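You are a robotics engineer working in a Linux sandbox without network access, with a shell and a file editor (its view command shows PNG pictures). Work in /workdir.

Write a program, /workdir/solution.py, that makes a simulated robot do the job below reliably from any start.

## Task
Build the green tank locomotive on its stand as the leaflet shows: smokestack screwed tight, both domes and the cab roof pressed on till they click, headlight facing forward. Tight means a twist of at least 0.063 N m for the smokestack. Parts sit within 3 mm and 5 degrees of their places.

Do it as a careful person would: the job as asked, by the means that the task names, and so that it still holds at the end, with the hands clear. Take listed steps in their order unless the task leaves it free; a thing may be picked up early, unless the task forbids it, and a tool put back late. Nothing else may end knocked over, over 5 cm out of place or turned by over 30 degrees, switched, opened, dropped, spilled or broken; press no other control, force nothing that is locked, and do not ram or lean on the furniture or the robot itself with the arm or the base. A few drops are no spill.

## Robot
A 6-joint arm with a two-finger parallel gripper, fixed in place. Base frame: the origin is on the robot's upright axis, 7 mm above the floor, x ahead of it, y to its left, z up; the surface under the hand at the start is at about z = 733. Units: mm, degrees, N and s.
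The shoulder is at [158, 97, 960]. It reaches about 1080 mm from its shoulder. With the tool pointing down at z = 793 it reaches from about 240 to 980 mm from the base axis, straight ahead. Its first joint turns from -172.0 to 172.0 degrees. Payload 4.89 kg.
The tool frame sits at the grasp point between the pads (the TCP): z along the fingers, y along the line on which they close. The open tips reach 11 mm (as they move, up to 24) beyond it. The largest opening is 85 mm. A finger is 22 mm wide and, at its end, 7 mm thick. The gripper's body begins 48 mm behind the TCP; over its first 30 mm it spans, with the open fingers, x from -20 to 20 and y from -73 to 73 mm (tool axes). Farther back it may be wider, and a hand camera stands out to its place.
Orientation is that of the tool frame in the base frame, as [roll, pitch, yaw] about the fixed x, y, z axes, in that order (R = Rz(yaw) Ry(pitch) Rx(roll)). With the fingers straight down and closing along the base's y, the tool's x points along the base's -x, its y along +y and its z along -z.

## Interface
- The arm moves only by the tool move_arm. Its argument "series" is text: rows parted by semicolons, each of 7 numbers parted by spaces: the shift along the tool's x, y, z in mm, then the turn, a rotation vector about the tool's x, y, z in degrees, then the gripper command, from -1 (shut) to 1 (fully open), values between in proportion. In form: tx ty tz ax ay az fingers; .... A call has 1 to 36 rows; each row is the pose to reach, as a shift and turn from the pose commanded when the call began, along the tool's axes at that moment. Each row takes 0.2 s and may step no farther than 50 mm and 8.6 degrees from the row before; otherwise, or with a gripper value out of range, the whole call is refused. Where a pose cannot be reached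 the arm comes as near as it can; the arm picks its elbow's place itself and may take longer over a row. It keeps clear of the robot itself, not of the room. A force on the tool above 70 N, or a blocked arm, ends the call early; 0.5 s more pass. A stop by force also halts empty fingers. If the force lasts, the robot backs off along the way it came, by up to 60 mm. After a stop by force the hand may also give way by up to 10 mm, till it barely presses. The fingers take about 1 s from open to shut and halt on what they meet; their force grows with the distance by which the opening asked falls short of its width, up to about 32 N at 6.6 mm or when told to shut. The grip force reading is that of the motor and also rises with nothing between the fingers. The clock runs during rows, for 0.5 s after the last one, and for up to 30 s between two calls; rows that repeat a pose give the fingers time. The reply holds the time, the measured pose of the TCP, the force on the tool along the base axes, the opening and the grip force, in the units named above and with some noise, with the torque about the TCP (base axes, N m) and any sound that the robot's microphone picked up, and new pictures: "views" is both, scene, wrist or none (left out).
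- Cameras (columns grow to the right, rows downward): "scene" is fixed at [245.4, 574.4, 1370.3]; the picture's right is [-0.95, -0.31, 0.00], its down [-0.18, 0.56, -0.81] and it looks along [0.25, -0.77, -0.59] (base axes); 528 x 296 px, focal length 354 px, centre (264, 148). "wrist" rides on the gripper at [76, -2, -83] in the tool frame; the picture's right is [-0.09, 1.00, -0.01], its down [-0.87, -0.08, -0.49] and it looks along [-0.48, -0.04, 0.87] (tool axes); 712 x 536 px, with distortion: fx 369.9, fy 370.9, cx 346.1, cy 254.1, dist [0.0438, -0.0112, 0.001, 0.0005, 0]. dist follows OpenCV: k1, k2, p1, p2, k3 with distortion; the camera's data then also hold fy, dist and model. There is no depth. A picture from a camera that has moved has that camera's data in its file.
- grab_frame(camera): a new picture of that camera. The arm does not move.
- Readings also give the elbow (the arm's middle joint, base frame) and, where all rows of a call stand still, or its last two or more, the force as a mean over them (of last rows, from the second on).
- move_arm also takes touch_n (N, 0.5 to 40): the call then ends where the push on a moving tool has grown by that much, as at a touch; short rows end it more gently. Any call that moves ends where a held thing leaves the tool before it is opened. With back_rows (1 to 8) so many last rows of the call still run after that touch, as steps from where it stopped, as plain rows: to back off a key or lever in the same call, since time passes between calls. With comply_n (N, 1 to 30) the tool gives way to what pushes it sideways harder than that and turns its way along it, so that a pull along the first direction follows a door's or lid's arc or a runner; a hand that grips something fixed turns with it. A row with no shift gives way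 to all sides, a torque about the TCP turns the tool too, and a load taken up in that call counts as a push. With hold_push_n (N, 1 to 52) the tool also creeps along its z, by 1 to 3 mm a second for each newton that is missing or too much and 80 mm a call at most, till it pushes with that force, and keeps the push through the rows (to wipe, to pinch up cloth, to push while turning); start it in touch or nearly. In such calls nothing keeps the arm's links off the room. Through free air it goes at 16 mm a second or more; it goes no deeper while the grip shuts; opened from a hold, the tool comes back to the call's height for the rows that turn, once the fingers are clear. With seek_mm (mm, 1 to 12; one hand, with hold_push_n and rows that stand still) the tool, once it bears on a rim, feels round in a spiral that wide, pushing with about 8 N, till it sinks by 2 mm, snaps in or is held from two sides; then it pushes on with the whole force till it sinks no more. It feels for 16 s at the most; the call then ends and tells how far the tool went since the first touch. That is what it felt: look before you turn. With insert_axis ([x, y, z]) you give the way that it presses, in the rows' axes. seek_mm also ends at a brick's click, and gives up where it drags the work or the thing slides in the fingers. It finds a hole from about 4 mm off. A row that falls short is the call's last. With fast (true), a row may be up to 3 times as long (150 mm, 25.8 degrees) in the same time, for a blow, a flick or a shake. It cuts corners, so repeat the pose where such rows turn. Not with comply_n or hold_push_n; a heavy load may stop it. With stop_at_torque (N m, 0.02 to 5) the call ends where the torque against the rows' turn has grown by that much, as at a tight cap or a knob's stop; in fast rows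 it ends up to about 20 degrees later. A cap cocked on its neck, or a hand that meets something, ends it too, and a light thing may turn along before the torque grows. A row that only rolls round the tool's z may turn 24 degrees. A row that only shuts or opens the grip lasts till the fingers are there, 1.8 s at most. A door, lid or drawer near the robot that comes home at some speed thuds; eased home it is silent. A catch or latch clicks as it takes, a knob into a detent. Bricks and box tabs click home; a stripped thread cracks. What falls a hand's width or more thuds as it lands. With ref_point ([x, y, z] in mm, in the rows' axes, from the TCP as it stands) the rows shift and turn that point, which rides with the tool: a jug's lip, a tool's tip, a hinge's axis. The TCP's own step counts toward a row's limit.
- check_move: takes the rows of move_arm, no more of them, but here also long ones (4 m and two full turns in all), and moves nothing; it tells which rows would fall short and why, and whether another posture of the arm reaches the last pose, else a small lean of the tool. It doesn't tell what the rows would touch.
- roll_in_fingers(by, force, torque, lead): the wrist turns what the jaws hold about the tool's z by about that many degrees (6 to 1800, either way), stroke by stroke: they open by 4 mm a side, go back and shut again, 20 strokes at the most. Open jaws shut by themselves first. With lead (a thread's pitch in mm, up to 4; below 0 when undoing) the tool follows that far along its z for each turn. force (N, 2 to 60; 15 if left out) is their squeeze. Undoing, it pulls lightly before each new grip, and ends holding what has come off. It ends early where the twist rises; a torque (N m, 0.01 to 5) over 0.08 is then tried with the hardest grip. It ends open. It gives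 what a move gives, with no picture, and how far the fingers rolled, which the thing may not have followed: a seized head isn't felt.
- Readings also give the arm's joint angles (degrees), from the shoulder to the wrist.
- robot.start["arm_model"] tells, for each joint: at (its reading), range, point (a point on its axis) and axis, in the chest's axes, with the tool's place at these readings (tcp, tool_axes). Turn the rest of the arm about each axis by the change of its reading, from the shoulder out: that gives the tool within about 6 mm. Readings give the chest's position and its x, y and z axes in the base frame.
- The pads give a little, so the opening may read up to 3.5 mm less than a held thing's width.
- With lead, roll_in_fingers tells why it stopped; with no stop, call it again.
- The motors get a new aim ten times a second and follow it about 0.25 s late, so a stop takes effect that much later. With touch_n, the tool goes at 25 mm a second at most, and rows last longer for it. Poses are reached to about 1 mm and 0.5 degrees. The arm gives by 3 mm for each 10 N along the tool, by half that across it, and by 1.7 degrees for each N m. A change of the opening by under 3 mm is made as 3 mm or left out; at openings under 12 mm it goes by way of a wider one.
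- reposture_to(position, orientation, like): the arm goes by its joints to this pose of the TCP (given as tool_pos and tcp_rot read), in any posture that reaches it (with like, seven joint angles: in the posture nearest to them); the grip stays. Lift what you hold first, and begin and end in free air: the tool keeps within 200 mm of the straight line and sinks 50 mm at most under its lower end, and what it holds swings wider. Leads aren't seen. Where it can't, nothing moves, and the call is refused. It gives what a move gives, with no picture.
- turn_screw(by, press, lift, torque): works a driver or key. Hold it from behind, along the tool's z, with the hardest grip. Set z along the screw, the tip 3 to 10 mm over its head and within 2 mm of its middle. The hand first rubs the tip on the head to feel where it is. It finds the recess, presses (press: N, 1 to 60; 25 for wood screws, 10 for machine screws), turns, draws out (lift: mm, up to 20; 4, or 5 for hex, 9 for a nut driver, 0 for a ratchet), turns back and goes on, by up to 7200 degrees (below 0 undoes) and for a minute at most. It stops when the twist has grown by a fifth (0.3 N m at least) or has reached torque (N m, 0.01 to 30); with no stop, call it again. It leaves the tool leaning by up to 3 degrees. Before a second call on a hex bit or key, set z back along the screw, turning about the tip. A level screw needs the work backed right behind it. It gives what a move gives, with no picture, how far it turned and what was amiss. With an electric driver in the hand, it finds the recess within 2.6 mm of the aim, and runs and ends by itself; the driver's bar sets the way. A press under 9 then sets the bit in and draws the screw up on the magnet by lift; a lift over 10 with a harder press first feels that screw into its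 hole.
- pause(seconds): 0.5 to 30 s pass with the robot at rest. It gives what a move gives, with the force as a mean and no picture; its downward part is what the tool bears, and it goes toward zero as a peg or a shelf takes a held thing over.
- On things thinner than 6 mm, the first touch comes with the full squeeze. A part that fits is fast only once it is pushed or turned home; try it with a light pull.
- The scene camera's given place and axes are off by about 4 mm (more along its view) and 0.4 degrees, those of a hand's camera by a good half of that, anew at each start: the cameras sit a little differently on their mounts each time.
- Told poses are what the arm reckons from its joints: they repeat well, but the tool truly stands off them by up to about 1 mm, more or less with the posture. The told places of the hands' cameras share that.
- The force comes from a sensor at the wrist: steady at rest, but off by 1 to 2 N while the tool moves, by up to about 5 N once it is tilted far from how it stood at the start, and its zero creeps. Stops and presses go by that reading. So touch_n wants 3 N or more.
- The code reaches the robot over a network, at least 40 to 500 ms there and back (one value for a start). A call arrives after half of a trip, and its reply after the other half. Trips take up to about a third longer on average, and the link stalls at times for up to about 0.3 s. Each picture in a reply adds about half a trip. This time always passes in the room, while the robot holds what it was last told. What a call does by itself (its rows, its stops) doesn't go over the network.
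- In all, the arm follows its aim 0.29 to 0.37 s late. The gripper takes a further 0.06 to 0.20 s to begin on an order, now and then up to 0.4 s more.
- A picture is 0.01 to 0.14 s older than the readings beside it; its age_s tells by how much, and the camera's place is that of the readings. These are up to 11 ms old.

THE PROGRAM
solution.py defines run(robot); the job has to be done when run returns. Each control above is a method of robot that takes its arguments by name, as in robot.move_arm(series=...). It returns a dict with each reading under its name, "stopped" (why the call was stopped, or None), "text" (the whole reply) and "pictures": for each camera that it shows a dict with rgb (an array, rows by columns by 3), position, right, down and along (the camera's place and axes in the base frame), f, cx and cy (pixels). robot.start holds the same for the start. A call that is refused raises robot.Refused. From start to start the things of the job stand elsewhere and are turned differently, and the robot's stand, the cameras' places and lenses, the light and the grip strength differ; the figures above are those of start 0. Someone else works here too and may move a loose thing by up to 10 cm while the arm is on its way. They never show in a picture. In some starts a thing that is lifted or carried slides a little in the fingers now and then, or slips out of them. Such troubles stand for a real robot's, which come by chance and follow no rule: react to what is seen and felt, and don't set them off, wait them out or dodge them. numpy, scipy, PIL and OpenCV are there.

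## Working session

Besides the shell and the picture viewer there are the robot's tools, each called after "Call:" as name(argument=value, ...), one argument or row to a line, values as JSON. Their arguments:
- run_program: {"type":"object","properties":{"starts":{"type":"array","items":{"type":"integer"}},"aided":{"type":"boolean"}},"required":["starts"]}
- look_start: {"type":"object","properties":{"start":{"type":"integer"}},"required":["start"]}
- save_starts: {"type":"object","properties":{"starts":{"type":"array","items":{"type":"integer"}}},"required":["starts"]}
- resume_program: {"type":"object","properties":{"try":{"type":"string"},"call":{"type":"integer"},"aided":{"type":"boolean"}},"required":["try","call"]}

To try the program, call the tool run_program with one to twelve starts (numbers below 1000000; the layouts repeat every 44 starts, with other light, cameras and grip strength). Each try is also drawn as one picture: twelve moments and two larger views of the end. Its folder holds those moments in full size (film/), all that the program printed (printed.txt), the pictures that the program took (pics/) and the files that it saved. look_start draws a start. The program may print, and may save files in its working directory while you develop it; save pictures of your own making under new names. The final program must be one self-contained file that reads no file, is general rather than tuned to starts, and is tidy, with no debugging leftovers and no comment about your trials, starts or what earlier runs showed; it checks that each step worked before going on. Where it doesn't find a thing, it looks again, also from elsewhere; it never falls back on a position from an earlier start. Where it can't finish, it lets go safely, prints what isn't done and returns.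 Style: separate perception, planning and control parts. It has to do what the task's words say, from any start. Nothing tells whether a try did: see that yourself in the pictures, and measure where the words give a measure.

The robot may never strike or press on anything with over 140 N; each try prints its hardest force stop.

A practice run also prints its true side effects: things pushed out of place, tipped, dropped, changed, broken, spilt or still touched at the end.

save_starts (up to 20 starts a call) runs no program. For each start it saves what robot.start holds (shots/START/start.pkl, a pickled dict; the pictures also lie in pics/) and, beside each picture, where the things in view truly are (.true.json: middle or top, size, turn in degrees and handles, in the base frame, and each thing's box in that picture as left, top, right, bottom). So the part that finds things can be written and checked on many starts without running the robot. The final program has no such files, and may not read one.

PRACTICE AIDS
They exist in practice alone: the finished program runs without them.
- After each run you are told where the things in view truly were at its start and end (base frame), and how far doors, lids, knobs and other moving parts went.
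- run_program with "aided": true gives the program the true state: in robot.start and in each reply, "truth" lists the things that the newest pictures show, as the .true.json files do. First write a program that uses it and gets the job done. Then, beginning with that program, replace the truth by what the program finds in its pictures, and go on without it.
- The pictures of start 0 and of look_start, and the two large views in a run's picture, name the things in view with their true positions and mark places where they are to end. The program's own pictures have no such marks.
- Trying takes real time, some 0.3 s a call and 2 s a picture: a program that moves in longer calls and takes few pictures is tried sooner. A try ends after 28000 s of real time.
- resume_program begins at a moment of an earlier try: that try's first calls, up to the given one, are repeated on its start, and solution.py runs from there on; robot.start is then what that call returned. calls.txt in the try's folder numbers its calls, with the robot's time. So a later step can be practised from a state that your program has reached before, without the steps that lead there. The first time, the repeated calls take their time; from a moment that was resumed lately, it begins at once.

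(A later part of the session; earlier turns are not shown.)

```bash
cd /workdir && cat src/55_planning.py src/70_control.py
```

```text
# ======================================================================================
# Planning: free ways, viewpoints and grasps
# ======================================================================================

HOUSING_RADIUS = 62.0
MOST_LEAN = 62.0
TALLEST_PART = 50.0
WORK_BOXES = np.array([[(-900, -900, -900), (900, 900, 58)], [(-120, -40, 0), (120, 40, 120)]])


def box_distances(boxes, points):
    """Each point's distance from the nearest of some boxes, along the axis that parts them most."""
    return np.maximum(boxes[:, :1] - points, points - boxes[:, 1:]).max(axis=2).min(axis=0)


def box_corners(boxes):
    return np.concatenate([boxes[:, ends, range(3)] for ends in itertools.product((0, 1), repeat=3)])


def alike(kind):
    """The turns of a part that leave it looking and fitting the same."""
    spins = np.arange(0, 360, 15) if kind.spin == 1 else [0]
    return np.array([turned(Z, 360 * k / kind.turns) @ turned(Y, spin)
                     for k in range(kind.turns) for spin in spins])


@cache
def holds(kind, scale):
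    """All ways to hold a part: the tool's poses in the part's frame, the widths and the costs."""
    options = []
    for grip in kind.grips:
        closing, width = AXES[grip.axis], 2 * grip.half[grip.axis] * scale
        patch = scale * np.array(list(itertools.product(np.linspace(-1, 1, 7), repeat=3))) * grip.half
        leans = [0] if grip.axis == kind.spin else np.add.outer((0, 90, 180, 270), (0, 15, 30, 36, 54, 60, 75)).flat
        for side, lean in itertools.product((closing, -closing)[:1 + (kind.turns == 1 or grip.axis == 2)], leans):
            along = turn(closing, lean) @ (X if grip.axis == 2 else -Z)
            rotation = np.column_stack([np.cross(side, along), side, along])
            across, _, deep = (patch @ rotation).T
            for aside, short in itertools.product((0, 4, -4, 7, -7, 10, -10), (0, 1.5, 3, 5, 7, 9)):
                tip = min(deep.max() + 3.5, 12) - short
                covered = np.mean(ramp(PAD_HALF - abs(across - aside), 0, 2.5) * ramp(tip - deep, 0.3, 2.8))
                if covered > 0.27:
                    centre = scale * np.array(grip.centre) + rotation @ (aside, 0, tip - tip_reach(width))
                    options.append((pose(rotation, centre), width,
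                                    grip.cost + 6 * (1 - covered) + 0.15 * (abs(aside) + short)))
    return [np.array(column) for column in zip(*options)]


@dataclass
class Stance:
    """The hand at a part: the tool's pose, the part's pose and how far the fingers may open."""
    cost: float = np.inf
    tool: np.ndarray = None
    part: np.ndarray = None
    opening: float = None


@dataclass
class Transfer:
    """One hold that suits both the place where a part lies and the place where it is to go."""
    width: float
    take: Stance
    leave: Stance


class Planner:
    """Finds poses and ways for the hand that keep clear of all that is known."""

    def __init__(self, start):
        self.kinematics = Kinematics(start)
        self.mount = inverse(tool_pose(start)) @ camera_pose(start["pictures"]["wrist"])
        self.site = None
        self.floor = NOMINAL_SURFACE + 70

    def gaps(self, boxes, frame, things, mirror=False):
        """The distance from some boxes in a frame to each thing, where that is short, and to the floor."""
        back = inverse(frame)

        def distances(points):
            local = carry(back, points)
            local[:, 1] = abs(local[:, 1]) if mirror else local[:, 1]
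            return box_distances(boxes, local)

        corners = box_corners(boxes)
        corners = carry(frame, np.vstack([corners, corners * (1, -1, 1)]) if mirror else corners)
        gaps = [corners[:, 2].min() - self.floor]
        for thing in things:
            least = max(corners[:, 2].min() - thing.corners[:, 2].max(),
                        distances(thing.centre[None])[0] - thing.body.radius)
            if least < 20:
                least = min(distances(carry(thing.frame, thing.body.wire)).min(),
                            thing.body.distance(carry(inverse(thing.frame), corners)).min())
            gaps.append(least - thing.slack)
        return np.array(gaps)

    def hand_gaps(self, tool, opening, things):
        return self.gaps(hand_boxes(opening), tool, things, mirror=True)

    def arm_fits(self, tool, spare=8.0):
        """Whether the arm reaches a pose, with its wrist above the work and clear of the leaflet."""
        if not self.kinematics.reaches(tool, spare):
            return False
        if self.site is None:
            return True
        housings, leaflet = self.kinematics.solve(tool)[1], self.site.leaflet
        local = self.site.on_board(housings)[0]
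        return bool(box_distances(WORK_BOXES, local).min() > HOUSING_RADIUS + spare
                    and abs(local[:, 0]).max() < BOARD_HALF[0] + 138 - spare
                    and leaflet.body.distance(carry(inverse(leaflet.frame), housings)).min() > HOUSING_RADIUS + 7 + spare)

    def room(self, tool, opening, load=None):
        """The gaps round the hand and its load, a Thing whose frame is given in the tool's."""
        things = self.site.things if self.site else []
        gaps = self.hand_gaps(tool, opening, things)
        return gaps if load is None else np.minimum(gaps, self.gaps(load.body.bounds, tool @ load.frame, things))

    def clearance(self, tool, opening):
        return self.room(tool, opening).min() if self.arm_fits(tool) else -np.inf

    def sees(self, tool, point, margin=6.0):
        """Whether the hand's camera has a free line of sight to within a margin of a point."""
        eye = carry(tool, self.mount[:3, 3])
        things = [self.site.leaflet, *self.site.model] if self.site else []
        return all(thing.body.cast(carry(inverse(thing.frame), eye), unit([point - eye]) @ thing.frame[:3, :3])[0][0]
                   > np.linalg.norm(point - eye) - margin for thing in things)

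    def routes(self, start, end, opening, load=None):
        """Lists of waypoints from start to end, the shortest first.

        Away from their ends they pass above any loose part, wherever it may have been put.
        """
        ends = [(tool, self.room(tool, opening, load) - 1) for tool in (start, end)]
        overhead = self.site.stand.frame[2, 3] + TALLEST_PART - self.floor if self.site else 0
        cramped = not self.arm_fits(start)

        def free(a, b):
            distance, roll = gap(a, b)[0], abs(self.kinematics.roll(a) - self.kinematics.roll(b))
            count = math.ceil(max(distance / 15, roll / 8, angle_between(a[:3, 2], b[:3, 2]) / 4, 1))
            for share in np.arange(1, count + 1) / count:
                tool = self.kinematics.between(a, b, share)
                room = self.room(tool, opening, load)
                ways = [(np.linalg.norm(tool[:2, 3] - at[:2, 3]), gaps) for at, gaps in ends]
                if (room.min() < min(12, *(0.7 * gaps.min() + 0.3 * way + min(gaps.min(), 0) for way, gaps in ways))
                        or room[0] < min(overhead, *(gaps[0] + way for way, gaps in ways))
                        or not (self.arm_fits(tool, spare=2) or cramped and gap(tool, start)[0] < 100)):
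                    return False
            return True

        if free(start, end):
            yield [end]
        low, high = sorted((start[2, 3], end[2, 3]))
        front = self.site.stand.frame[:3, 1] if self.site else -unit(end[:3, 3] * (1, 1, 0))
        heights = [low + rise for rise in (40, 90) if low + rise < high - 20] + [high + rise for rise in (0, 35, 80, 140)]
        for aside, height in itertools.product((0, 70, -70, 140), heights):
            over = [shift(*(front * aside + Z * max(0, height - tool[2, 3]))) @ tool for tool in (start, end)]
            way = [start, *over, end]
            if all(free(*way[k:k + 2]) for k in (1, 0, 2)):
                yield [b for a, b in zip(way, way[1:]) if max(gap(a, b)) > 0.01]

    def viewpoint(self, target, distance, bearing, slant):
        """The tool's pose for a look at target along a bearing, slanted from straight down."""
        ray = self.mount[:3, :3] @ unit((0, -0.22, 1))
        rotation = turn(Z, bearing) @ DOWN @ turn(Y, math.degrees(math.atan2(-ray[0], ray[2])) - slant)
        return pose(rotation, target - rotation @ (ray * distance + self.mount[:3, 3]))

    def viewpoints(self, target, distance, bearing, slant, margin):
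        """Free poses that see to within a margin of the target: for that look, else for ones like it."""
        changes = itertools.product((0, 20, 45, 80, -30), (0, 25, -25, 60, -60, 100, -100, 180), (0, 15, -15, 30))
        for farther, swerve, lean in sorted(changes, key=lambda c: abs(c[0]) + abs(c[1]) + 2 * abs(c[2])):
            tool = self.viewpoint(target, distance + farther, bearing + swerve, slant + lean)
            if self.clearance(tool, FULL_OPENING) > 10 and self.sees(tool, target, margin):
                yield tool

    def stance(self, body, frames, hold, width, things, roll, most_lean, limit):
        """The best way, under a cost limit, to have the hand at a part that may lie in several frames."""
        tools = frames @ hold
        leans = np.degrees(np.arccos(np.clip(-tools[:, 2, 2], -1, 1)))
        options = sorted((0.08 * leans[k] + 0.006 * abs(self.kinematics.roll(tools[k]) - roll), k)
                         for k in np.flatnonzero(leans <= most_lean))
        best = Stance(limit)
        softness = np.array([1.0] + [1.0 + 2 * thing.slack for thing in things])
        for cost, k in options:
            if cost >= best.cost:
                break
            tool = tools[k]
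            if not (self.arm_fits(tool) and self.arm_fits(shift(z=50) @ tool) and self.arm_fits(tool @ shift(z=-45))):
                continue
            shut = self.hand_gaps(tool, width, things)
            if shut.min() < 0.7:
                continue
            cost += 0 if self.sees(tool, carry(frames[k], body.centre)) else 2
            for margin, price in ((16, 0), (8, 0.8)):
                gaps = np.minimum(shut, self.hand_gaps(tool, width + margin, things))
                total = cost + price + 4 * np.exp(-np.maximum(gaps, 0) / softness).sum()
                if (gaps.min() > 0.7 and total < best.cost
                        and self.hand_gaps(tool, width + margin, [Thing(body, frames[k])])[1] > 1):
                    best = Stance(total, tool, frames[k], width + margin)
        return best if best.tool is not None else None

    def transfer(self, part, goals, tool, most_lean=MOST_LEAN):
        """The best hold for bringing a part to one of several frames; None if no hold suits both."""
        frames = part.frame @ alike(part.kind)
        options, widths, costs = holds(part.kind, self.site.scale)
        leans = [np.degrees(np.arccos(np.clip(-(side[:, 2, :3] @ options[:, :3, 2].T).min(axis=0), -1, 1)))
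                 for side in (frames, goals)]
        bounds = np.where((leans[0] <= MOST_LEAN) & (leans[1] <= most_lean), costs + 0.08 * sum(leans), np.inf)
        things = [thing for thing in self.site.things if thing is not part]
        best, least = None, 40.0
        for tried, k in enumerate(np.argsort(bounds)):
            if bounds[k] >= least or tried > (400 if best is None else 40):
                break
            take = self.stance(part.body, frames, options[k], widths[k], things, self.kinematics.roll(tool),
                               MOST_LEAN, least - costs[k] - 0.08 * leans[1][k])
            leave = take and self.stance(part.body, goals, options[k], widths[k], things,
                                         self.kinematics.roll(take.tool), most_lean, least - costs[k] - take.cost)
            if leave:
                best, least = Transfer(widths[k], take, leave), costs[k] + take.cost + leave.cost
        return best

    def free_spots(self, part):
        """A few points in the most open stretches of the board."""
        site = self.site
        spots = grid(np.arange(-330, 331, 15), np.arange(-45, 170, 15), 0).reshape(-1, 3)
        spots = carry(site.stand.frame, spots * site.scale)
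        crowd = np.vstack([carry(thing.frame, thing.body.wire) for thing in site.things if thing is not part])
        room = cKDTree(crowd[:, :2]).query(spots[:, :2])[0] - part.body.radius
        reach = np.linalg.norm((spots - self.kinematics.origin)[:, :2], axis=1)
        worth = np.minimum(room, 60) - 0.03 * np.linalg.norm(spots - part.centre, axis=1) - 0.06 * abs(reach - 540)
        for _ in range(6):
            spot = spots[worth.argmax()]
            worth[np.linalg.norm(spots - spot, axis=1) < 60] = -np.inf
            yield spot

    def can_right(self, body, frame):
        """Whether the hand has room to come, leaning, from the top of a part that lies on its side."""
        tool = pose(turn(Z, heading(frame[:3, 2])) @ DOWN @ turn(Y, 57), carry(frame, body.centre))
        return self.clearance(tool @ shift(z=-45), 40) > 3

    def places(self, part, ups):
        return np.array([shift(*spot) @ turned(Z, angle) @ resting(part.body, up)
                         for spot in self.free_spots(part) for angle in range(0, 360, 30) for up in ups])

    def regrasp(self, part, tool):
        """A transfer to an open spot: upright if that can be done, else so that it can be righted there."""
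        plan = self.transfer(part, self.places(part, [Z]), tool)
        if plan is None:
            sides = [place @ alike(part.kind)[::max(1, part.kind.turns // 4)]
                     for place in self.places(part, [up for up in part.kind.rests if not up[2]])
                     if self.can_right(part.body, place)]
            plan = self.transfer(part, np.concatenate(sides), tool) if sides else None
        return plan

    def way_out(self, load, width, tool):
        """A stance for putting down what the hand holds, upright if possible; or None."""
        part = Thing(load.body, tool @ load.frame, load.kind)
        for up in (Z, *load.kind.rests):
            turns = alike(load.kind) if load.kind.spin == 1 or up is not Z else np.eye(4)[None]
            frames = (self.places(part, [up])[:, None] @ turns).reshape(-1, 4, 4)
            stance = self.stance(load.body, shift(z=1) @ frames, inverse(load.frame), width, self.site.things,
                                 self.kinematics.roll(tool), MOST_LEAN, 40)
            if stance:
                return stance
        return None

    def above(self, point, opening, tool):
        """Upright poses of the tool at a point, those with the most room and the least turning first."""
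        tools = [pose(turn(Z, angle) @ DOWN, point) for angle in range(0, 360, 15)]
        costs = [0.01 * abs(self.kinematics.roll(option) - self.kinematics.roll(tool))
                 - min(self.clearance(option, opening), 8) for option in tools]
        return [tools[k] for k in np.argsort(costs) if np.isfinite(costs[k])]
# ======================================================================================
# Control: moving the arm and the fingers
# ======================================================================================

class Setback(Exception):
    """A step did not work out; the job takes a new look and tries again."""


class Arm:
    """Turns poses into rows for the robot and keeps its newest readings."""

    ROW_MM, ROW_DEGREES, ROWS = 42.0, 7.6, 36

    def __init__(self, robot, kinematics):
        self.robot, self.kinematics = robot, kinematics
        self.opening = FULL_OPENING
        self.reading = robot.start
        self.sounds = []

    @property
    def tool(self):
        return tool_pose(self.reading)

    @property
    def width(self):
        return self.reading["width"]

    @property
    def force(self):
        return np.array(self.reading["ft_force"])

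    @property
    def holding(self):
        """Whether something keeps the fingers from closing as far as they were told."""
        return self.width > self.opening + 2.5

    def heard(self, *words):
        return any(word in sound for sound in self.sounds for word in words)

    def series(self, targets):
        """Rows from the measured pose, so that each move makes up for the last one's error."""
        back, rows, previous = inverse(self.tool), [], np.zeros(3)
        grip = float(np.clip(2 * self.opening / FULL_OPENING - 1, -1, 1))
        for step in back @ np.array(targets):
            short = turn_vector(step[:3, :3])
            previous = min((short, short - 360 * unit(short)), key=lambda v: np.linalg.norm(v - previous))
            rows.append(" ".join(f"{v:.3f}" for v in (*step[:3, 3], *previous, grip)))
        return ";".join(rows)

    def call(self, control, **arguments):
        try:
            self.reading = control(**arguments)
        except self.robot.Refused as refusal:
            raise Setback(f"the robot refused a move ({refusal})") from refusal
        self.sounds.append(str(self.reading.get("heard", "")))
        return self.reading

    def send(self, targets, look=False, **options):
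        return self.call(self.robot.move_arm, series=self.series(targets), views="wrist" if look else "none", **options)

    def leg(self, a, b, pace=1.0, settle=True):
        """Rows from a to b, slowing down at the end if the tool is to come to rest there."""
        fine = [self.kinematics.between(a, b, share) for share in np.linspace(0, 1, 9)]
        steps = np.array([gap(p, q) for p, q in zip(fine, fine[1:])]).max(axis=0) * 8
        rows = max(steps[0] / self.ROW_MM, steps[1] / self.ROW_DEGREES) / pace
        weights = np.ones(max(1, math.ceil(rows)))
        if settle and rows * pace > 0.3:
            weights = np.append(np.ones(max(1, math.ceil(rows - 0.5))), [0.4, 0.1])
        return [self.kinematics.between(a, b, s) for s in np.cumsum(weights) / weights.sum()]

    def rows(self, waypoints, pace=1.0):
        stops = [self.tool, *waypoints]
        return [row for a, b in zip(stops, stops[1:]) for row in self.leg(a, b, pace)]

    def can_follow(self, waypoints):
        """Ask the robot whether it would reach every pose on the way."""
        rows = self.rows(waypoints)
        rows = rows[::-1][::math.ceil(len(rows) / self.ROWS)][::-1]
        try:
            return "short" not in self.robot.check_move(series=self.series(rows))["text"]
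        except self.robot.Refused:
            return False

    def follow(self, waypoints, pace=1.0, look=False):
        """Move through free air; a stop or a pose out of reach is a setback."""
        rows = self.rows(waypoints, pace) + [waypoints[-1]]
        while rows:
            count = len(rows) if len(rows) <= self.ROWS else min(self.ROWS - 1, len(rows) - 5)
            batch, rows = rows[:count], rows[count:]
            reply = self.send(batch + batch[-1:] * bool(rows), look and not rows)
            distance, angle = gap(self.tool, batch[-1])
            if reply["stopped"] or distance > 8 or angle > 2.5:
                raise Setback(f"the arm fell short of its aim ({reply['stopped']})")
            if rows:
                rows = self.leg(self.tool, rows[0], settle=False) + rows[1:]
        return self.reading

    def rest(self, rows=1, look=False, **options):
        return self.send([self.tool] * rows, look, **options)

    def grip(self, opening, look=False):
        self.opening = opening
        return self.rest(3, look)

    def settle(self, target, distance=0.35, angle=0.3):
        """Come down to a pose exactly. The arm ignores small steps, so each try takes a run-up in all axes."""
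        if gap(self.tool, target)[0] > 20 or gap(self.tool, target)[1] > 4:
            self.follow([target], pace=0.5)
        for _ in range(4):
            error = step_between(self.tool, target)
            if np.linalg.norm(error[:2]) < distance and np.degrees(np.linalg.norm(error[3:])) < angle:
                return
            run_up = nudged(target, np.append((2.6, 2.6, 6), np.radians((1.3, 1.3, 1.3))), target[:3, 3])
            if self.send([run_up] * 3 + [shift(z=z) @ target for z in (6, 6, 4, 2, 0, 0)])["stopped"]:
                raise Setback(f"the arm was stopped ({self.reading['stopped']})")
            distance, angle = 1.2 * distance, 1.2 * angle

    def slide(self, travel, touch, careful=0.0, look=False):
        """Move straight, the last careful mm slowly, until the push has grown by touch N. Tells whether it did."""
        start, length = self.tool, float(np.linalg.norm(travel))
        brisk = max(length - careful, 0)
        marks = np.linspace(0, brisk, min(math.ceil(brisk / 4.5), self.ROWS // 2) + 1)[1:]
        slow = min(math.ceil((length - brisk) / 1.4), self.ROWS - 1 - len(marks))
        marks = [*marks, *np.linspace(brisk, length, slow + 1)[1:], length]
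        return bool(self.send([shift(*unit(travel) * mark) @ start for mark in marks], look, touch_n=touch)["stopped"])

    def seek(self, width, push):
        """Feel round for the hole under what the hand holds, and push it down into that."""
        return self.rest(3, seek_mm=width, hold_push_n=push, insert_axis=[round(-v, 4) for v in self.tool[2, :3].tolist()])

    def roll(self, degrees, torque, lead):
        """Turn what stands between the fingers. Tells whether the twist rose to the torque."""
        reply = self.call(self.robot.roll_in_fingers, by=degrees, force=20, torque=torque, lead=lead)
        self.opening = self.width
        return "rose to the torque" in (reply["stopped"] or "")
```

```bash
cd /workdir && cat src/80_job.py dev/record.py dev/build.py
```

```text
# ======================================================================================
# Control: the job, step by step
# ======================================================================================

HOVER = 42.0            # mm between the hand and a part when it takes its last look
SQUEEZE = 8.0           # mm by which the fingers are told to close on a part
PLACING_LEAN = 25.0     # degrees that the hand may lean when it puts a part on the model
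TIGHT = 0.1             # N m, well above the 0.063 that the smokestack needs
THREAD_LEAD = 0.9       # mm for each turn
HARDEST_PRESS = 54.0    # N
ATTEMPTS = 9


class Job:
    """Builds the locomotive, checking each step and starting it anew where it didn't work."""

    def __init__(self, robot):
        self.robot = robot
        self.planner = Planner(robot.start)
        self.arm = Arm(robot, self.planner.kinematics)
        self.correction = np.eye(4)
        self.site = self.bearing = None
        self.load = None        # what the hand holds, in the tool's frame
        self.trail = None       # where the part in question was last known to be
        self.doubts = []

    # ---------------------------------------------------------------- moving and looking

    def view(self):
        return View(self.arm.reading, correction=self.correction)

    def go(self, tools, look=True):
        """Move to the first of some poses that a free way leads to, and tell which."""
        arm = self.arm
        for tool in itertools.islice(tools, 8):
            for way in itertools.islice(self.planner.routes(arm.tool, tool, max(arm.width, arm.opening), self.load), 3):
                if arm.can_follow(way):
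                    arm.follow(way, 1.0 if self.load is None else 0.6, look)
                    return tool
        raise Setback("the arm has no free way")

    def look_at(self, point, distance, swerve=0.0, slant=5.0, margin=150.0):
        self.arm.opening = FULL_OPENING
        self.go(self.planner.viewpoints(point, distance, self.bearing + swerve, slant, margin))
        return self.view()

    def survey(self, board, rows=(95, -75), swerve=0.0):
        """Views of the whole board and its surroundings."""
        return [self.look_at(carry(board, (x * (-1) ** k, y, 0)), 310, swerve)
                for k, y in enumerate(rows) for x in (330, 110, -110, -330)]

    def explore(self):
        """Find the board, the stand and the leaflet, calibrate the hand's camera, and list the parts."""
        views = [View(self.robot.start, camera) for camera in ("scene", "wrist")]
        for attempt in range(4):
            try:
                return self.measure_site(views, swerve=(0, 20, -20, 40)[attempt])
            except Setback as setback:
                log('SETBACK explore', setback)  #DEV
                self.back_off()
                self.planner.site, self.planner.floor = None, NOMINAL_SURFACE + 70
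                views += self.look_round(attempt)
        raise Setback("the stand was not found")

    def look_round(self, attempt):
        """Views from high up in other directions."""
        high = pose(self.arm.tool[:3, :3], (*self.robot.start["tool_pos"][:2], NOMINAL_SURFACE + 380))
        views = []
        for angle in (-60, 0, 60):
            with contextlib.suppress(Setback):
                self.go([pose(turn(Z, angle + 20 * attempt) @ DOWN, high[:3, 3])])
                views.append(self.view())
        return views

    def measure_site(self, views, swerve):
        planner, board = self.planner, find_board(views)
        if board is None:
            raise Setback("the board was not found")
        self.bearing = heading(-board[:3, 1])
        survey = self.survey(board, swerve=swerve)
        views += survey
        board, scale = fit_board(board, survey)
        stand, leaflet = find_stand(board, scale, survey), find_leaflet(board, scale, survey)
        if stand is None or leaflet is None:
            raise Setback("the stand or the leaflet was not found")
        planner.site, planner.floor = Site(stand, scale, leaflet), stand[2, 3] + TALLEST_PART + 5
        close = [self.look_at(carry(stand, (x, 0, 35)), *look) for x, *look in (
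            (0, 170, 90, 43), (50, 140, 0, 48), (0, 200, 0, 0), (-50, 140, 0, 48), (0, 170, -90, 43), (0, 190, 180, 10))]
        stand, scale, correction, support = calibrate(stand, scale, close + survey)
        log('calibrated', scale, correction[:3, 3], support)  #DEV
        if support < 0.35:
            raise Setback("the stand could not be measured")
        for view in survey:
            view.camera = view.told @ correction
        self.correction, self.site = correction, Site(stand, scale, leaflet)
        planner.site, planner.floor = self.site, self.site.table
        look_over(self.site, survey, self.site.board.centre, (470, 290))
        log('found', [(t.kind.name, round(float(t.merit), 2)) for t in self.site.loose])  #DEV

    # ---------------------------------------------------------------- finding a part

    def candidates(self, kind):
        return sorted((thing for thing in self.site.loose if thing.kind is kind), key=lambda thing: -thing.merit)

    def hunt(self, kind):
        """Look for a part round where it was last, then everywhere."""
        site, trail, self.trail = self.site, self.trail, None
        board = site.stand.frame @ shift(y=BOARD_Y * site.scale)
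        if trail is not None:
            centre = np.append(trail[:2], board[2, 3])
            look_over(site, [self.look_at(centre, 290, swerve, 12) for swerve in (-50, 50)], centre, (150, 150))
        for rows, swerve, half in (((110, -90), 25, (490, 310)), ((230, 0, -150), -25, (560, 400))):
            if not self.candidates(kind):
                look_over(site, self.survey(board, rows, swerve), board[:3, 3], half)
        if trail is not None: log('  hunted', [(t.kind.name, round(float(t.merit), 2)) for t in site.loose])  #DEV

    def locate(self, kind, attempt):
        """A part of this kind, measured from close by together with its neighbours."""
        self.hunt(kind)
        choices = self.candidates(kind)
        if not choices:
            raise Setback("it was not found")
        known = choices[attempt // 3 % len(choices)]
        self.trail, twist = known.centre, (0, 25, -25)[attempt % 3]
        views = [self.look_at(known.centre, 160 + 0.6 * known.body.radius, swerve + twist, 26, known.body.radius / 2)
                 for swerve in (65, -65)]
        look_over(self.site, views, known.centre, (known.body.radius + 45,) * 2, known)
        for part in self.candidates(kind):
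            if np.linalg.norm(part.centre - known.centre) < 25:
                log(' located', part.merit, self.site.on_board(part.centre)[0], part.frame[2, :3]); shot(views[0], part.body, part.frame, 'locate')  #DEV
                return part
        raise Setback("it no longer lies where it was")

    # ---------------------------------------------------------------- handling a part

    def take(self, part, plan):
        """Grip a part and lift it, making sure of where it sits in the hand."""
        arm, hold = self.arm, inverse(plan.take.part) @ plan.take.tool
        arm.opening, part.frame = plan.take.opening, plan.take.part
        self.go([plan.take.tool @ shift(z=-HOVER)])
        frame = find_again(self.site, part, self.view())
        if frame is None:
            shot(self.view(), part.body, part.frame, 'GONE')  #DEV
            raise Setback("it no longer lies where it was")
        tool = frame @ hold
        arm.settle(tool @ shift(z=-HOVER), 0.8, 0.5)
        if arm.slide(tool[:3, 3] - arm.tool[:3, 3], touch=6, careful=12) and gap(arm.tool, tool)[0] > 2:
            raise Setback("the fingers met something on their way to it")
        arm.grip(plan.width - SQUEEZE, look=True)
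        log('  grip', plan.width, arm.width, arm.reading['finger_force'], arm.force, step_between(tool, arm.tool)[:3])  #DEV
        if not arm.holding or abs(arm.width - plan.width) > 3.5:
            raise Setback("the fingers did not close on it")
        step = step_between(inverse(hold), inverse(arm.tool) @ frame, part.body.centre) * (1, 0, 1, 0, 1, 0)
        load = Thing(part.body, nudged(inverse(hold), step, carry(inverse(hold), part.body.centre)), part.kind)
        load.frame, support = find_in_hand(load, self.view(), (0.5, 0.4, 0.3, 0.7, 1, 1.5))
        if support < 0.35:
            raise Setback("it does not sit in the fingers as planned")
        self.load = load
        self.site.loose.remove(part)
        arm.slide(20 * Z, touch=15)
        self.check_load()

    def check_load(self):
        if not self.arm.holding:
            raise Setback("it slipped out of the fingers")

    def hover(self, goal, height):
        """Carry the load to above a goal and see how it sits in the hand there."""
        self.go([shift(z=height) @ goal @ inverse(self.load.frame)])
        self.check_load()
        view = self.view()
        self.load.frame, support = find_in_hand(self.load, view, (0.15, 0.15, 0.15, 0.3, 0.3, 0.3))
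        return view, support

    def let_go(self, opening):
        self.arm.grip(opening)
        self.trail, self.load = carry(self.arm.tool, self.load.centre), None
        self.arm.slide(-HOVER * self.arm.tool[:3, 2], touch=15, look=True)

    def set_down(self, stance):
        """Put the load down on the board."""
        arm, load = self.arm, self.load
        self.hover(stance.part, TALLEST_PART)
        tool = stance.part @ inverse(load.frame)
        arm.settle(shift(z=TALLEST_PART) @ tool, 3, 0.6)
        arm.slide(Z * (tool[2, 3] - 8 - arm.tool[2, 3]), touch=4, careful=20)
        log('  set down', arm.tool[2, 3] - tool[2, 3])  #DEV
        self.check_load()
        self.site.loose.append(Thing(load.body, stance.part, load.kind, slack=1.5, merit=1.0))
        if arm.tool[2, 3] > tool[2, 3] + 10:
            raise Setback("something lies where it was to be put down")
        self.let_go(stance.opening)
        self.trail = None

    def insert(self, seat, stance):
        """Lower the load onto its seat until it bears there."""
        arm, site = self.arm, self.site
        for _ in range(3):
            view, support = self.hover(stance.part, seat.depth + 7)
            if support < 0.35:
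                raise Setback("it has shifted in the fingers")
            goal = find_host(site, seat, self.load, view) @ inverse(site.host(seat).frame) @ stance.part
            tool = shift(z=seat.proud) @ goal @ inverse(self.load.frame)
            arm.settle(shift(z=seat.depth + 5 - seat.proud) @ tool)
            if self.lower(tool):
                return self.let_go(stance.opening)
            arm.slide(Z * (tool[2, 3] + seat.depth + 10 - arm.tool[2, 3]), touch=25)
        raise Setback("it would not go on")

    def lower(self, tool):
        """Go down to a pose by touch: gently, then firmly, then feeling round. Tells whether that worked."""
        arm = self.arm
        for push in (lambda: arm.slide(Z * (tool[2, 3] - 5 - arm.tool[2, 3]), touch=5, careful=60),
                     lambda: arm.slide(Z * (tool[2, 3] - 5 - arm.tool[2, 3]), touch=10, careful=60),
                     lambda: arm.seek(3, 10),
                     lambda: arm.slide(Z * (tool[2, 3] - 5 - arm.tool[2, 3]), touch=6, careful=60)):
            push()
            log('  lowered', step_between(tool, arm.tool) * (1, 1, 1, 57, 57, 57), arm.force, [l for l in arm.reading['text'].splitlines() if 'seek' in l or 'heard' in l or 'stopped' in l and 'as was asked' not in l])  #DEV
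            self.check_load()
            if arm.tool[2, 3] < tool[2, 3] + 2:
                return True
        return False

    # ---------------------------------------------------------------- fastening

    def press(self, part):
        """Press on a part with the shut fingertips until it clicks. Tells whether it did."""
        arm, top = self.arm, carry(part.frame, Z * part.body.high[2])
        for _ in range(2):
            if arm.heard("snap", "click"):
                break
            arm.grip(0)
            self.go(self.planner.above(top + Z * (tip_reach(0) + 8), 0, arm.tool), look=False)
            if arm.slide(-12 * Z, touch=4, careful=12):
                for _ in range(10):
                    missing = HARDEST_PRESS - arm.force[2]
                    if missing < 2 or arm.heard("snap", "click"):
                        break
                    arm.slide(-Z * np.clip(missing / 3, 1.2, 4), touch=30, careful=4)
                log('  pressed', arm.force, arm.heard('snap'), arm.tool[2, 3] - top[2] - tip_reach(0))  #DEV
            arm.send([shift(z=z) @ arm.tool for z in (5, 10, 15, 20, 30, 40, 50, 50)])
        return arm.heard("snap", "click")

    def screw(self, part):
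        """Turn a part down its thread until it is tight. Tells whether it is."""
        arm, width = self.arm, 2 * part.body.high[1]
        point = carry(part.frame, Z * (0.35 * part.body.high[2] + 2.3 + tip_reach(width)))
        arm.opening = width + 12
        tool = shift(z=-30) @ self.go(self.planner.above(point + 30 * Z, arm.opening, arm.tool))
        others = placed(thing for thing in self.site.model if thing is not part)
        seen = fit_edges(part.body, Belief(shift(z=2.3) @ part.frame, (0.7, 0.7, 0.2, 0.5, 0.5, 1)), [self.view()], (2, 1.2, 0.8), others)
        tool[:2, 3] = seen[:2, 3]
        arm.settle(shift(z=20) @ tool)
        if arm.slide(Z * (tool[2, 3] - arm.tool[2, 3]), touch=6):
            raise Setback("the fingers met something on their way to it")
        tight = False
        for _ in range(6):
            tight = arm.roll(1200, TIGHT, THREAD_LEAD) and arm.reading["fingers rolled"] < 20
            log('  rolled', arm.reading['stopped'], arm.reading['fingers rolled'], arm.tool[2, 3] - tool[2, 3], arm.sounds[-1])  #DEV
            if tight or arm.heard("crack") or arm.tool[2, 3] < tool[2, 3] - 5:
                break
        arm.slide(HOVER * Z, touch=15)
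        return tight and not arm.heard("crack")

    # ---------------------------------------------------------------- the steps

    def put_on(self, seat, attempt):
        """Bring a part to its seat, by way of an open spot if it has to be held differently."""
        arm, planner, site = self.arm, self.planner, self.site
        for _ in range(5):
            part = self.locate(seat.kind, attempt)
            direct = planner.transfer(part, site.place(seat) @ alike(seat.kind), arm.tool, PLACING_LEAN)
            plan = direct or planner.regrasp(part, arm.tool)
            if plan is None:
                raise Setback("the hand cannot get at it")
            log(' plan' if direct else ' regrasp', plan.width, plan.take.cost, plan.leave.cost, plan.take.opening, plan.leave.opening, (inverse(plan.take.part) @ plan.take.tool)[:3, 2:].T.ravel())  #DEV
            self.take(part, plan)
            if direct:
                return self.insert(seat, plan.leave)
            self.set_down(plan.leave)
        raise Setback("it could not be turned the right way up")

    def sits(self, seat):
        """Whether a seat's part is seen in its place, from either side."""
        centre = carry(self.site.place(seat), self.site.bodies[seat.kind].centre)
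        views = [self.look_at(centre, 170, swerve, 25, self.site.bodies[seat.kind].radius) for swerve in (50, -50)]
        return is_seated(self.site, seat, views)

    def back_off(self):
        """After a setback: get clear of the work, with nothing in the hand."""
        arm = self.arm
        arm.rest(3)
        if self.load is not None and not arm.holding:
            self.trail, self.load = carry(arm.tool, self.load.centre), None
        if self.load is None and arm.holding:
            arm.grip(arm.width + 8)
        if self.planner.room(arm.tool, arm.width, self.load).min() < 15:
            arm.slide(HOVER * (-arm.tool[:3, 2] if self.load is None else Z), touch=30)
        if self.load is not None:
            stance = self.planner.way_out(self.load, arm.width, arm.tool)
            if stance is None:
                raise Setback("there is no room to put it down")
            self.set_down(stance)

    def build(self, seat):
        """One part of the leaflet's steps, from finding it to fastening it."""
        site, reason = self.site, None
        self.arm.sounds.clear()
        for attempt in range(ATTEMPTS):
            log(seat.name, attempt, 'call', self.robot.n, self.arm.reading['time_s'])  #DEV
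            try:
                if reason:
                    self.back_off()
                    near = self.trail is not None and np.linalg.norm((self.trail - site.place(seat)[:3, 3])[:2]) < 25
                    if near and self.sits(seat):
                        break
                self.put_on(seat, attempt)
                if is_seated(site, seat, [self.view()]):
                    break
                raise Setback("it was not seen in its place")
            except Setback as setback:
                log('SETBACK', setback)  #DEV
                reason = setback
        else:
            raise reason
        self.trail = None
        part = site.built[seat] = Thing(site.bodies[seat.kind], site.place(seat), seat.kind)
        if seat.fastening == "thread" and not self.screw(part):
            self.doubts.append(f"the {seat.name} is on, but did not come tight")
        if seat.fastening == "click" and not self.press(part):
            self.doubts.append(f"the {seat.name} is on, but was not heard to click")

    def inspect(self):
        """Look the finished model over from three sides."""
        centre = carry(self.site.stand.frame, 75 * Z)
        views = [self.look_at(centre, 200, swerve, 40) for swerve in (-80, 0, 80)]
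        for seat in LEAFLET[5:]:
            if not is_seated(self.site, seat, views):
                self.doubts.append(f"the {seat.name} was not seen in its place at the end")

    def withdraw(self):
        for _ in range(3):
            with contextlib.suppress(Setback):
                self.back_off()
                if self.site:
                    self.look_at(carry(self.site.stand.frame, (0, 40, 60)), 330, 0, 15)
                return

    def run(self):
        try:
            self.explore()
            for seat in LEAFLET:
                if seat in self.site.built: continue  #DEV
                self.build(seat)
            self.inspect()
        except Setback as setback:
            self.doubts.append(f"the work stopped because {setback}")
        self.withdraw()
        missing = [seat.name for seat in LEAFLET if not self.site or seat not in self.site.built]
        if missing:
            self.doubts.append("still to be put on: " + ", ".join(missing))
        print("Not done: " + "; ".join(self.doubts) + "." if self.doubts else "The locomotive is built.")


def run(robot):
    Job(robot).run()
import pickle as _pk, time as _tm, traceback as _tb
_LOG=open('log.txt','w'); _REC=open('rec.pkl','wb'); _T0=_tm.time(); np.set_printoptions(precision=2,suppress=True,linewidth=200)
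def log(*a): print(*a,file=_LOG,flush=True)
class Recorder:
    def __init__(s,robot):
        s.robot=robot; s.Refused=robot.Refused; s.n=0; s.start=robot.start; s.save('start',{},robot.start)
    def save(s,name,kw,r):
        q=dict(r)
        if q.get('pictures'): q['pictures']={c:{k:v for k,v in p.items() if k!='rgb'} for c,p in q['pictures'].items()}
        _pk.dump((s.n,name,kw,q),_REC); _REC.flush()
    def __getattr__(s,name):
        def call(**kw):
            s.n+=1
            try: r=getattr(s.robot,name)(**kw)
            except s.Refused as e:
                s.save(name,kw,{'refused':str(e)}); log(s.n,'REFUSED',name,e); raise
            s.save(name,kw,r); return r
        return call
_SHOTS=[]
def log(*a): print(*[round(float(v),2) if isinstance(v,(float,np.floating)) else np.array(v) if isinstance(v,tuple) else v for v in a],file=_LOG,flush=True)
def shot(view,body,frame,tag,others=(),n=200):
    im=(255*(view.rgb[:,:,::-1]/255)**0.75).astype(np.uint8)
    p=view.pixels(carry(frame,body.corners)); p=np.clip(p,0,view.size); c=(p.min(0)+p.max(0))/2; z=n/((p.max(0)-p.min(0)).max()*1.2+40)
    A=np.array([[z,0,n/2-c[0]*z],[0,z,n/2-c[1]*z]]); im=np.ascontiguousarray(cv2.warpAffine(im,A,(n,n),flags=cv2.INTER_AREA))
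    o=Outline(view,body,frame,3,others)
    if len(o.points):
        for p,w in list(zip(o.pixels@A[:,:2].T+A[:,2],o.residuals(frame,1)[3]))[::2]: cv2.circle(im,tuple((p*8).astype(int)),4,(255,255,0) if w>0.25 else (0,0,255),-1,cv2.LINE_AA,3)
    cv2.putText(im,f'{_ROBOT.n} {tag}',(2,12),0,0.45,(255,0,255),1); _SHOTS.append(im)
def _sheets():
    for k in range(0,len(_SHOTS),48):
        L=_SHOTS[k:k+48]; L=L+[L[0]*0]*(-len(L)%8); cv2.imwrite(f'sheet{k//48}.jpg',np.vstack([np.hstack(L[i:i+8]) for i in range(0,len(L),8)]))
_run=run
def run(robot):
    global _ROBOT
    _ROBOT=Recorder(robot)
    try: _run(_ROBOT)
    except Exception: log(_tb.format_exc()); print(_tb.format_exc()[-600:])
    finally: _sheets(); log('END',_ROBOT.n,_tm.time()-_T0)
import glob as _gl
_K={k.name:k for k in LARGEST_FIRST}; _S={s.name:s for s in LEAFLET}
_build,_explore,_init=Job.build,Job.explore,Job.__init__
def _b(self,seat):
    s=self.site
    _pk.dump(dict(t=self.arm.reading['time_s'],C=self.correction,bearing=self.bearing,F=s.stand.frame,scale=s.scale,L=s.leaflet.frame,opening=self.arm.opening,start=self.first,
        loose=[(t.kind.name,t.frame,t.merit) for t in s.loose],built=[(k.name,t.frame) for k,t in s.built.items()],mat=s.mat,wood=s.wood,pos=self.arm.reading['tool_pos']),open(f'state_{self.robot.n}.pkl','wb'))
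    return _build(self,seat)
def _i(self,robot):
    self.state=None; self.first={k:v for k,v in robot.start.items() if k!='pictures'}
    if robot.start['time_s']>0:
        for f in sorted(_gl.glob('/workdir/runs/*/state_*.pkl'))[::-1]:
            d=_pk.load(open(f,'rb'))
            if abs(d['t']-robot.start['time_s'])<3 and np.allclose(d['pos'],robot.start['tool_pos'],atol=1.5): self.state=d; break
        real=robot.start; robot.start=self.first=self.state['start']; _init(self,robot); self.arm.reading=robot.start=real
    else:
        self.first['pictures']={c:{k:v for k,v in p.items() if k!='rgb'} for c,p in robot.start['pictures'].items()}; _init(self,robot)
def _e(self):
    d=self.state
    if d is None: return _explore(self)
    s=Site(d['F'],d['scale'],Thing(Body([box(PAPER, LEAFLET_HALF, (-LEAFLET_HEIGHT, 0), (-4, 0))], spacing=8),d['L'],slack=4)); s.mat,s.wood=d['mat'],d['wood']
    s.loose=[Thing(s.bodies[_K[n]],f,_K[n],1.5,m) for n,f,m in d['loose']]; s.built={_S[n]:Thing(s.bodies[_S[n].kind],f,_S[n].kind) for n,f in d['built']}
    self.planner.site=self.site=s; self.planner.floor=s.table; self.correction=d['C']; self.bearing=d['bearing']; self.arm.opening=d['opening']
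Job.build,Job.explore,Job.__init__=_b,_e,_i
"""python dev/build.py [extra.py ...]: concatenate src (and dev extras) into solution.py"""
import glob,sys
def source(extras=()):
    return '\n\n'.join(open(f).read() for f in sorted(glob.glob('/workdir/src/*.py'))+list(extras))
if __name__=='__main__':
    s=source(sys.argv[1:])
    if not sys.argv[1:]: s=''.join(l for l in s.splitlines(True) if '#DEV' not in l)
    compile(s,'solution.py','exec'); open('/workdir/solution.py','w').write(s); print(len(s.splitlines()),'lines')
```

```bash
cd /workdir && cat runs/020_start4/log.txt | cut -c1-420; cat dev/env.py
```

```text
    [('green boiler', [595.0, -421.0, 817.0], -130.0), ('smokestack', [618.0, -394.0, 844.0], -180.0), ('locomotive frame stand', [579.0, -440.0, 775.0], -130.0)]
9 0.07 1014.5 900.0 6 None [618.2, -394.3, 862.7] [-0.01, -0.14, 0.01] [-46.7, 34.2, 0.0, 87.3, 120.7, 89.4, 88.6]
    [('green boiler', [594.0, -422.0, 817.0], -132.0), ('smokestack', [618.0, -395.0, 843.0], -1.0), ('locomotive frame stand', [579.0, -440.0, 775.0], -130.0)]
grip 14.3 [-0.01, -0.09, 0.02] [-0.7  0.1 -0.2]
trial [ 0.14 20.8 ] None [0.04, -0.08, 0.01] [0.01, 0.01, 0.0, 0.0]
open [0.01, 0.0, 0.01, 0.0]
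    [('green boiler', [594.0, -422.0, 817.0], -132.0), ('smokestack', [618.0, -395.0, 842.0], -22.0), ('locomotive frame stand', [579.0, -440.0, 775.0], -130.0)]
9 0.07 1070.2 191.0 3 the twist at the wrist rose to the torque asked for [617.9, -394.6, 863.0] [0.03, -0.03, 0.0] [-46.7, 34.3, 0.0, 87.1, 120.4, 89.7, 56.5]
    [('green boiler', [595.0, -422.0, 817.0], -130.0), ('smokestack', [618.0, -394.0, 842.0], 140.0), ('locomotive frame stand', [579.0, -439.0, 775.0], -131.0)]
grip 14.7 [-0.01, -0.06, -0.01] [-0.5  0.1 -0.5]
trial [0.22 2.51] stopped in row 6: the torque grew by the amount asked; the commanded pose is now the measured one [0.0, -0.09, 0.02] [0.02, 0.01, 0.01, 0.0]
open [-0.01, -0.01, 0.0, -0.01]
    [('green boiler', [594.0, -421.0, 817.0], -132.0), ('smokestack', [618.0, -395.0, 842.0], 138.0), ('locomotive frame stand', [579.0, -439.0, 775.0], -131.0)]
grip 14.7 [0.03, -0.04, 0.0] [-0.5 -0.2  0.2]
trial [0.  0.3] stopped in row 3: the torque grew by the amount asked; the commanded pose is now the measured one [0.03, -0.05, 0.05] [0.04, 0.03, 0.03, 0.02]
open [0.01, 0.0, 0.01, 0.0]
    [('green boiler', [594.0, -421.0, 817.0], -132.0), ('smokestack', [618.0, -395.0, 842.0], 138.0), ('locomotive frame stand', [579.0, -439.0, 775.0], -131.0)]
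END 44 274.36
import os; os.environ['OMP_NUM_THREADS']=os.environ['OPENBLAS_NUM_THREADS']='1'
import glob,pickle,json,time,sys
for _f in sorted(glob.glob('/workdir/src/*.py')): exec(compile(open(_f).read(),_f,'exec'))
cv2.setNumThreads(1); np.set_printoptions(precision=2,suppress=True,linewidth=170)
NAMES={'red driving wheelset':WHEELSET,'can motor':MOTOR,'cylinder block':CYLINDERS,'running board':RUNNING_BOARD,'side tank':TANK,'green boiler':BOILER,'green cab':CAB,'coal bunker':BUNKER,'red headlight':HEADLIGHT,'cab roof':ROOF,'smokestack':STACK,'green sand dome':SAND_DOME,'brass steam dome':STEAM_DOME}
def draw(view,pairs,zoom=None,n=300,others=()):
    im=(255*(view.rgb[:,:,::-1]/255)**0.75).astype(np.uint8); A=np.array([[1.,0,0],[0,1,0]])
    if zoom is not None:
        p=view.pixels(carry(zoom[1],zoom[0].corners)); c=(p.min(0)+p.max(0))/2; z=n/((p.max(0)-p.min(0)).max()*1.25+16)
        A=np.array([[z,0,n/2-c[0]*z],[0,z,n/2-c[1]*z]]); im=cv2.warpAffine(im,A,(n,n),flags=cv2.INTER_CUBIC)
    im=np.ascontiguousarray(im)
    for b,f in pairs:
        o=Outline(view,b,f,3,[q for q in others if q[1] is not f])
        if len(o.points):
            for p,w in zip(o.pixels@A[:,:2].T+A[:,2],o.residuals(f,1)[3]): cv2.circle(im,tuple((p*8).astype(int)),5,(255,255,0) if w>0.25 else (0,0,255),-1,cv2.LINE_AA,3)
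    return im
def sheet(L,cols,name='a'):
    L=list(L)+[L[0]*0]*(-len(L)%cols); cv2.imwrite(f'/workdir/tmp/{name}.jpg',np.vstack([np.hstack(L[i:i+cols]) for i in range(0,len(L),cols)]))
def load(rn,pics=True):
    """replies of a run by call number"""
    files={c:iter(sorted(glob.glob(f'/workdir/runs/{rn}/pics/*_{c}.png'),key=lambda p:int(p.split('/')[-1].split('_')[0]))) for c in('scene','wrist')}
    R={}; f=open(f'/workdir/runs/{rn}/rec.pkl','rb')
    while True:
        try: n,name,kw,r=pickle.load(f)
        except Exception: break
        r['call']=name; r['kw']=kw; r['n']=n; r['run']=rn; R[n]=r
        for c,p in (r.get('pictures') or {}).items(): p['file']=next(files[c],None)
    return R
def full(r):
    return dict(r,pictures={c:dict(p,rgb=cv2.imread(p['file'])[:,:,::-1].copy()) for c,p in (r.get('pictures') or {}).items()})
def survey_of(st):
    rn=f'009_start{st}'; R=load(rn); tags=pickle.load(open(f'/workdir/runs/{rn}/tags.pkl','rb'))
    F,s,C,LF=pickle.load(open('/workdir/tmp/sites.pkl','rb'))[rn]
    site=Site(F,s,Thing(Body([box(PAPER, LEAFLET_HALF, (-LEAFLET_HEIGHT, 0), (-4, 0))], spacing=8),LF,slack=4))
    V=[View(full(R[n]),correction=C) for n in tags]
    T={}
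    for n in list(tags)[:8]:
        for o in R[n]['truth']:
            if o['name'] in NAMES: T[o['name'],tuple(o['centre'])]=o
    return site,V[:8],V[8:],list(T.values())
STARTS=(12,2,6,1,16,0,19,22,4,5)
def site_of(rn):
    """re-run the site part of a run's start"""
    R=load(rn); fn=f'/workdir/tmp/site_{rn}.pkl'; P=[n for n in R if n and R[n].get('pictures')][:14]
    if not os.path.exists(fn):
        V=[View(full(R[n])) for n in P]; B=find_board([View(full(R[0]),c) for c in('scene','wrist')]); B,s=fit_board(B,V[:8]); F=find_stand(B,s,V[:8]); L=find_leaflet(B,s,V[:8])
        F,s,C,_=calibrate(F,s,V[8:]+V[:8]); pickle.dump((F,s,C,L.frame),open(fn,'wb'))
    F,s,C,LF=pickle.load(open(fn,'rb'))
    site=Site(F,s,Thing(Body([box(PAPER, LEAFLET_HALF, (-LEAFLET_HEIGHT, 0), (-4, 0))], spacing=8),LF,slack=4))
    return site,R,(lambda n:View(full(R[n]),correction=C)),P
log=print
def shot(*a,**k): pass
KINDS={k.name:k for k in LARGEST_FIRST}; SEATS={s.name:s for s in LEAFLET}
def state(rn,n):
    """site as known at the last step begun before call n"""
    k=max(k for k in (int(f.split('_')[-1][:-4]) for f in glob.glob(f'/workdir/runs/{rn}/state_*.pkl')) if k<=n); d=pickle.load(open(f'/workdir/runs/{rn}/state_{k}.pkl','rb'))
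    s=Site(d.get('B',d['F']),d['scale'],Thing(Body([box(PAPER, LEAFLET_HALF, (-LEAFLET_HEIGHT, 0), (-4, 0))], spacing=8),d['L'],slack=4)); s.mat,s.wood=d['mat'],d['wood']; s.stand.frame=d['F']
    s.loose=[Thing(s.bodies[KINDS[n]],f,KINDS[n],1.5,m) for n,f,m in d['loose']]; s.built={SEATS[n]:Thing(s.bodies[SEATS[n].kind],f,SEATS[n].kind) for n,f in d['built']}
    s.C=d['C']; s.d=d
    return s
```

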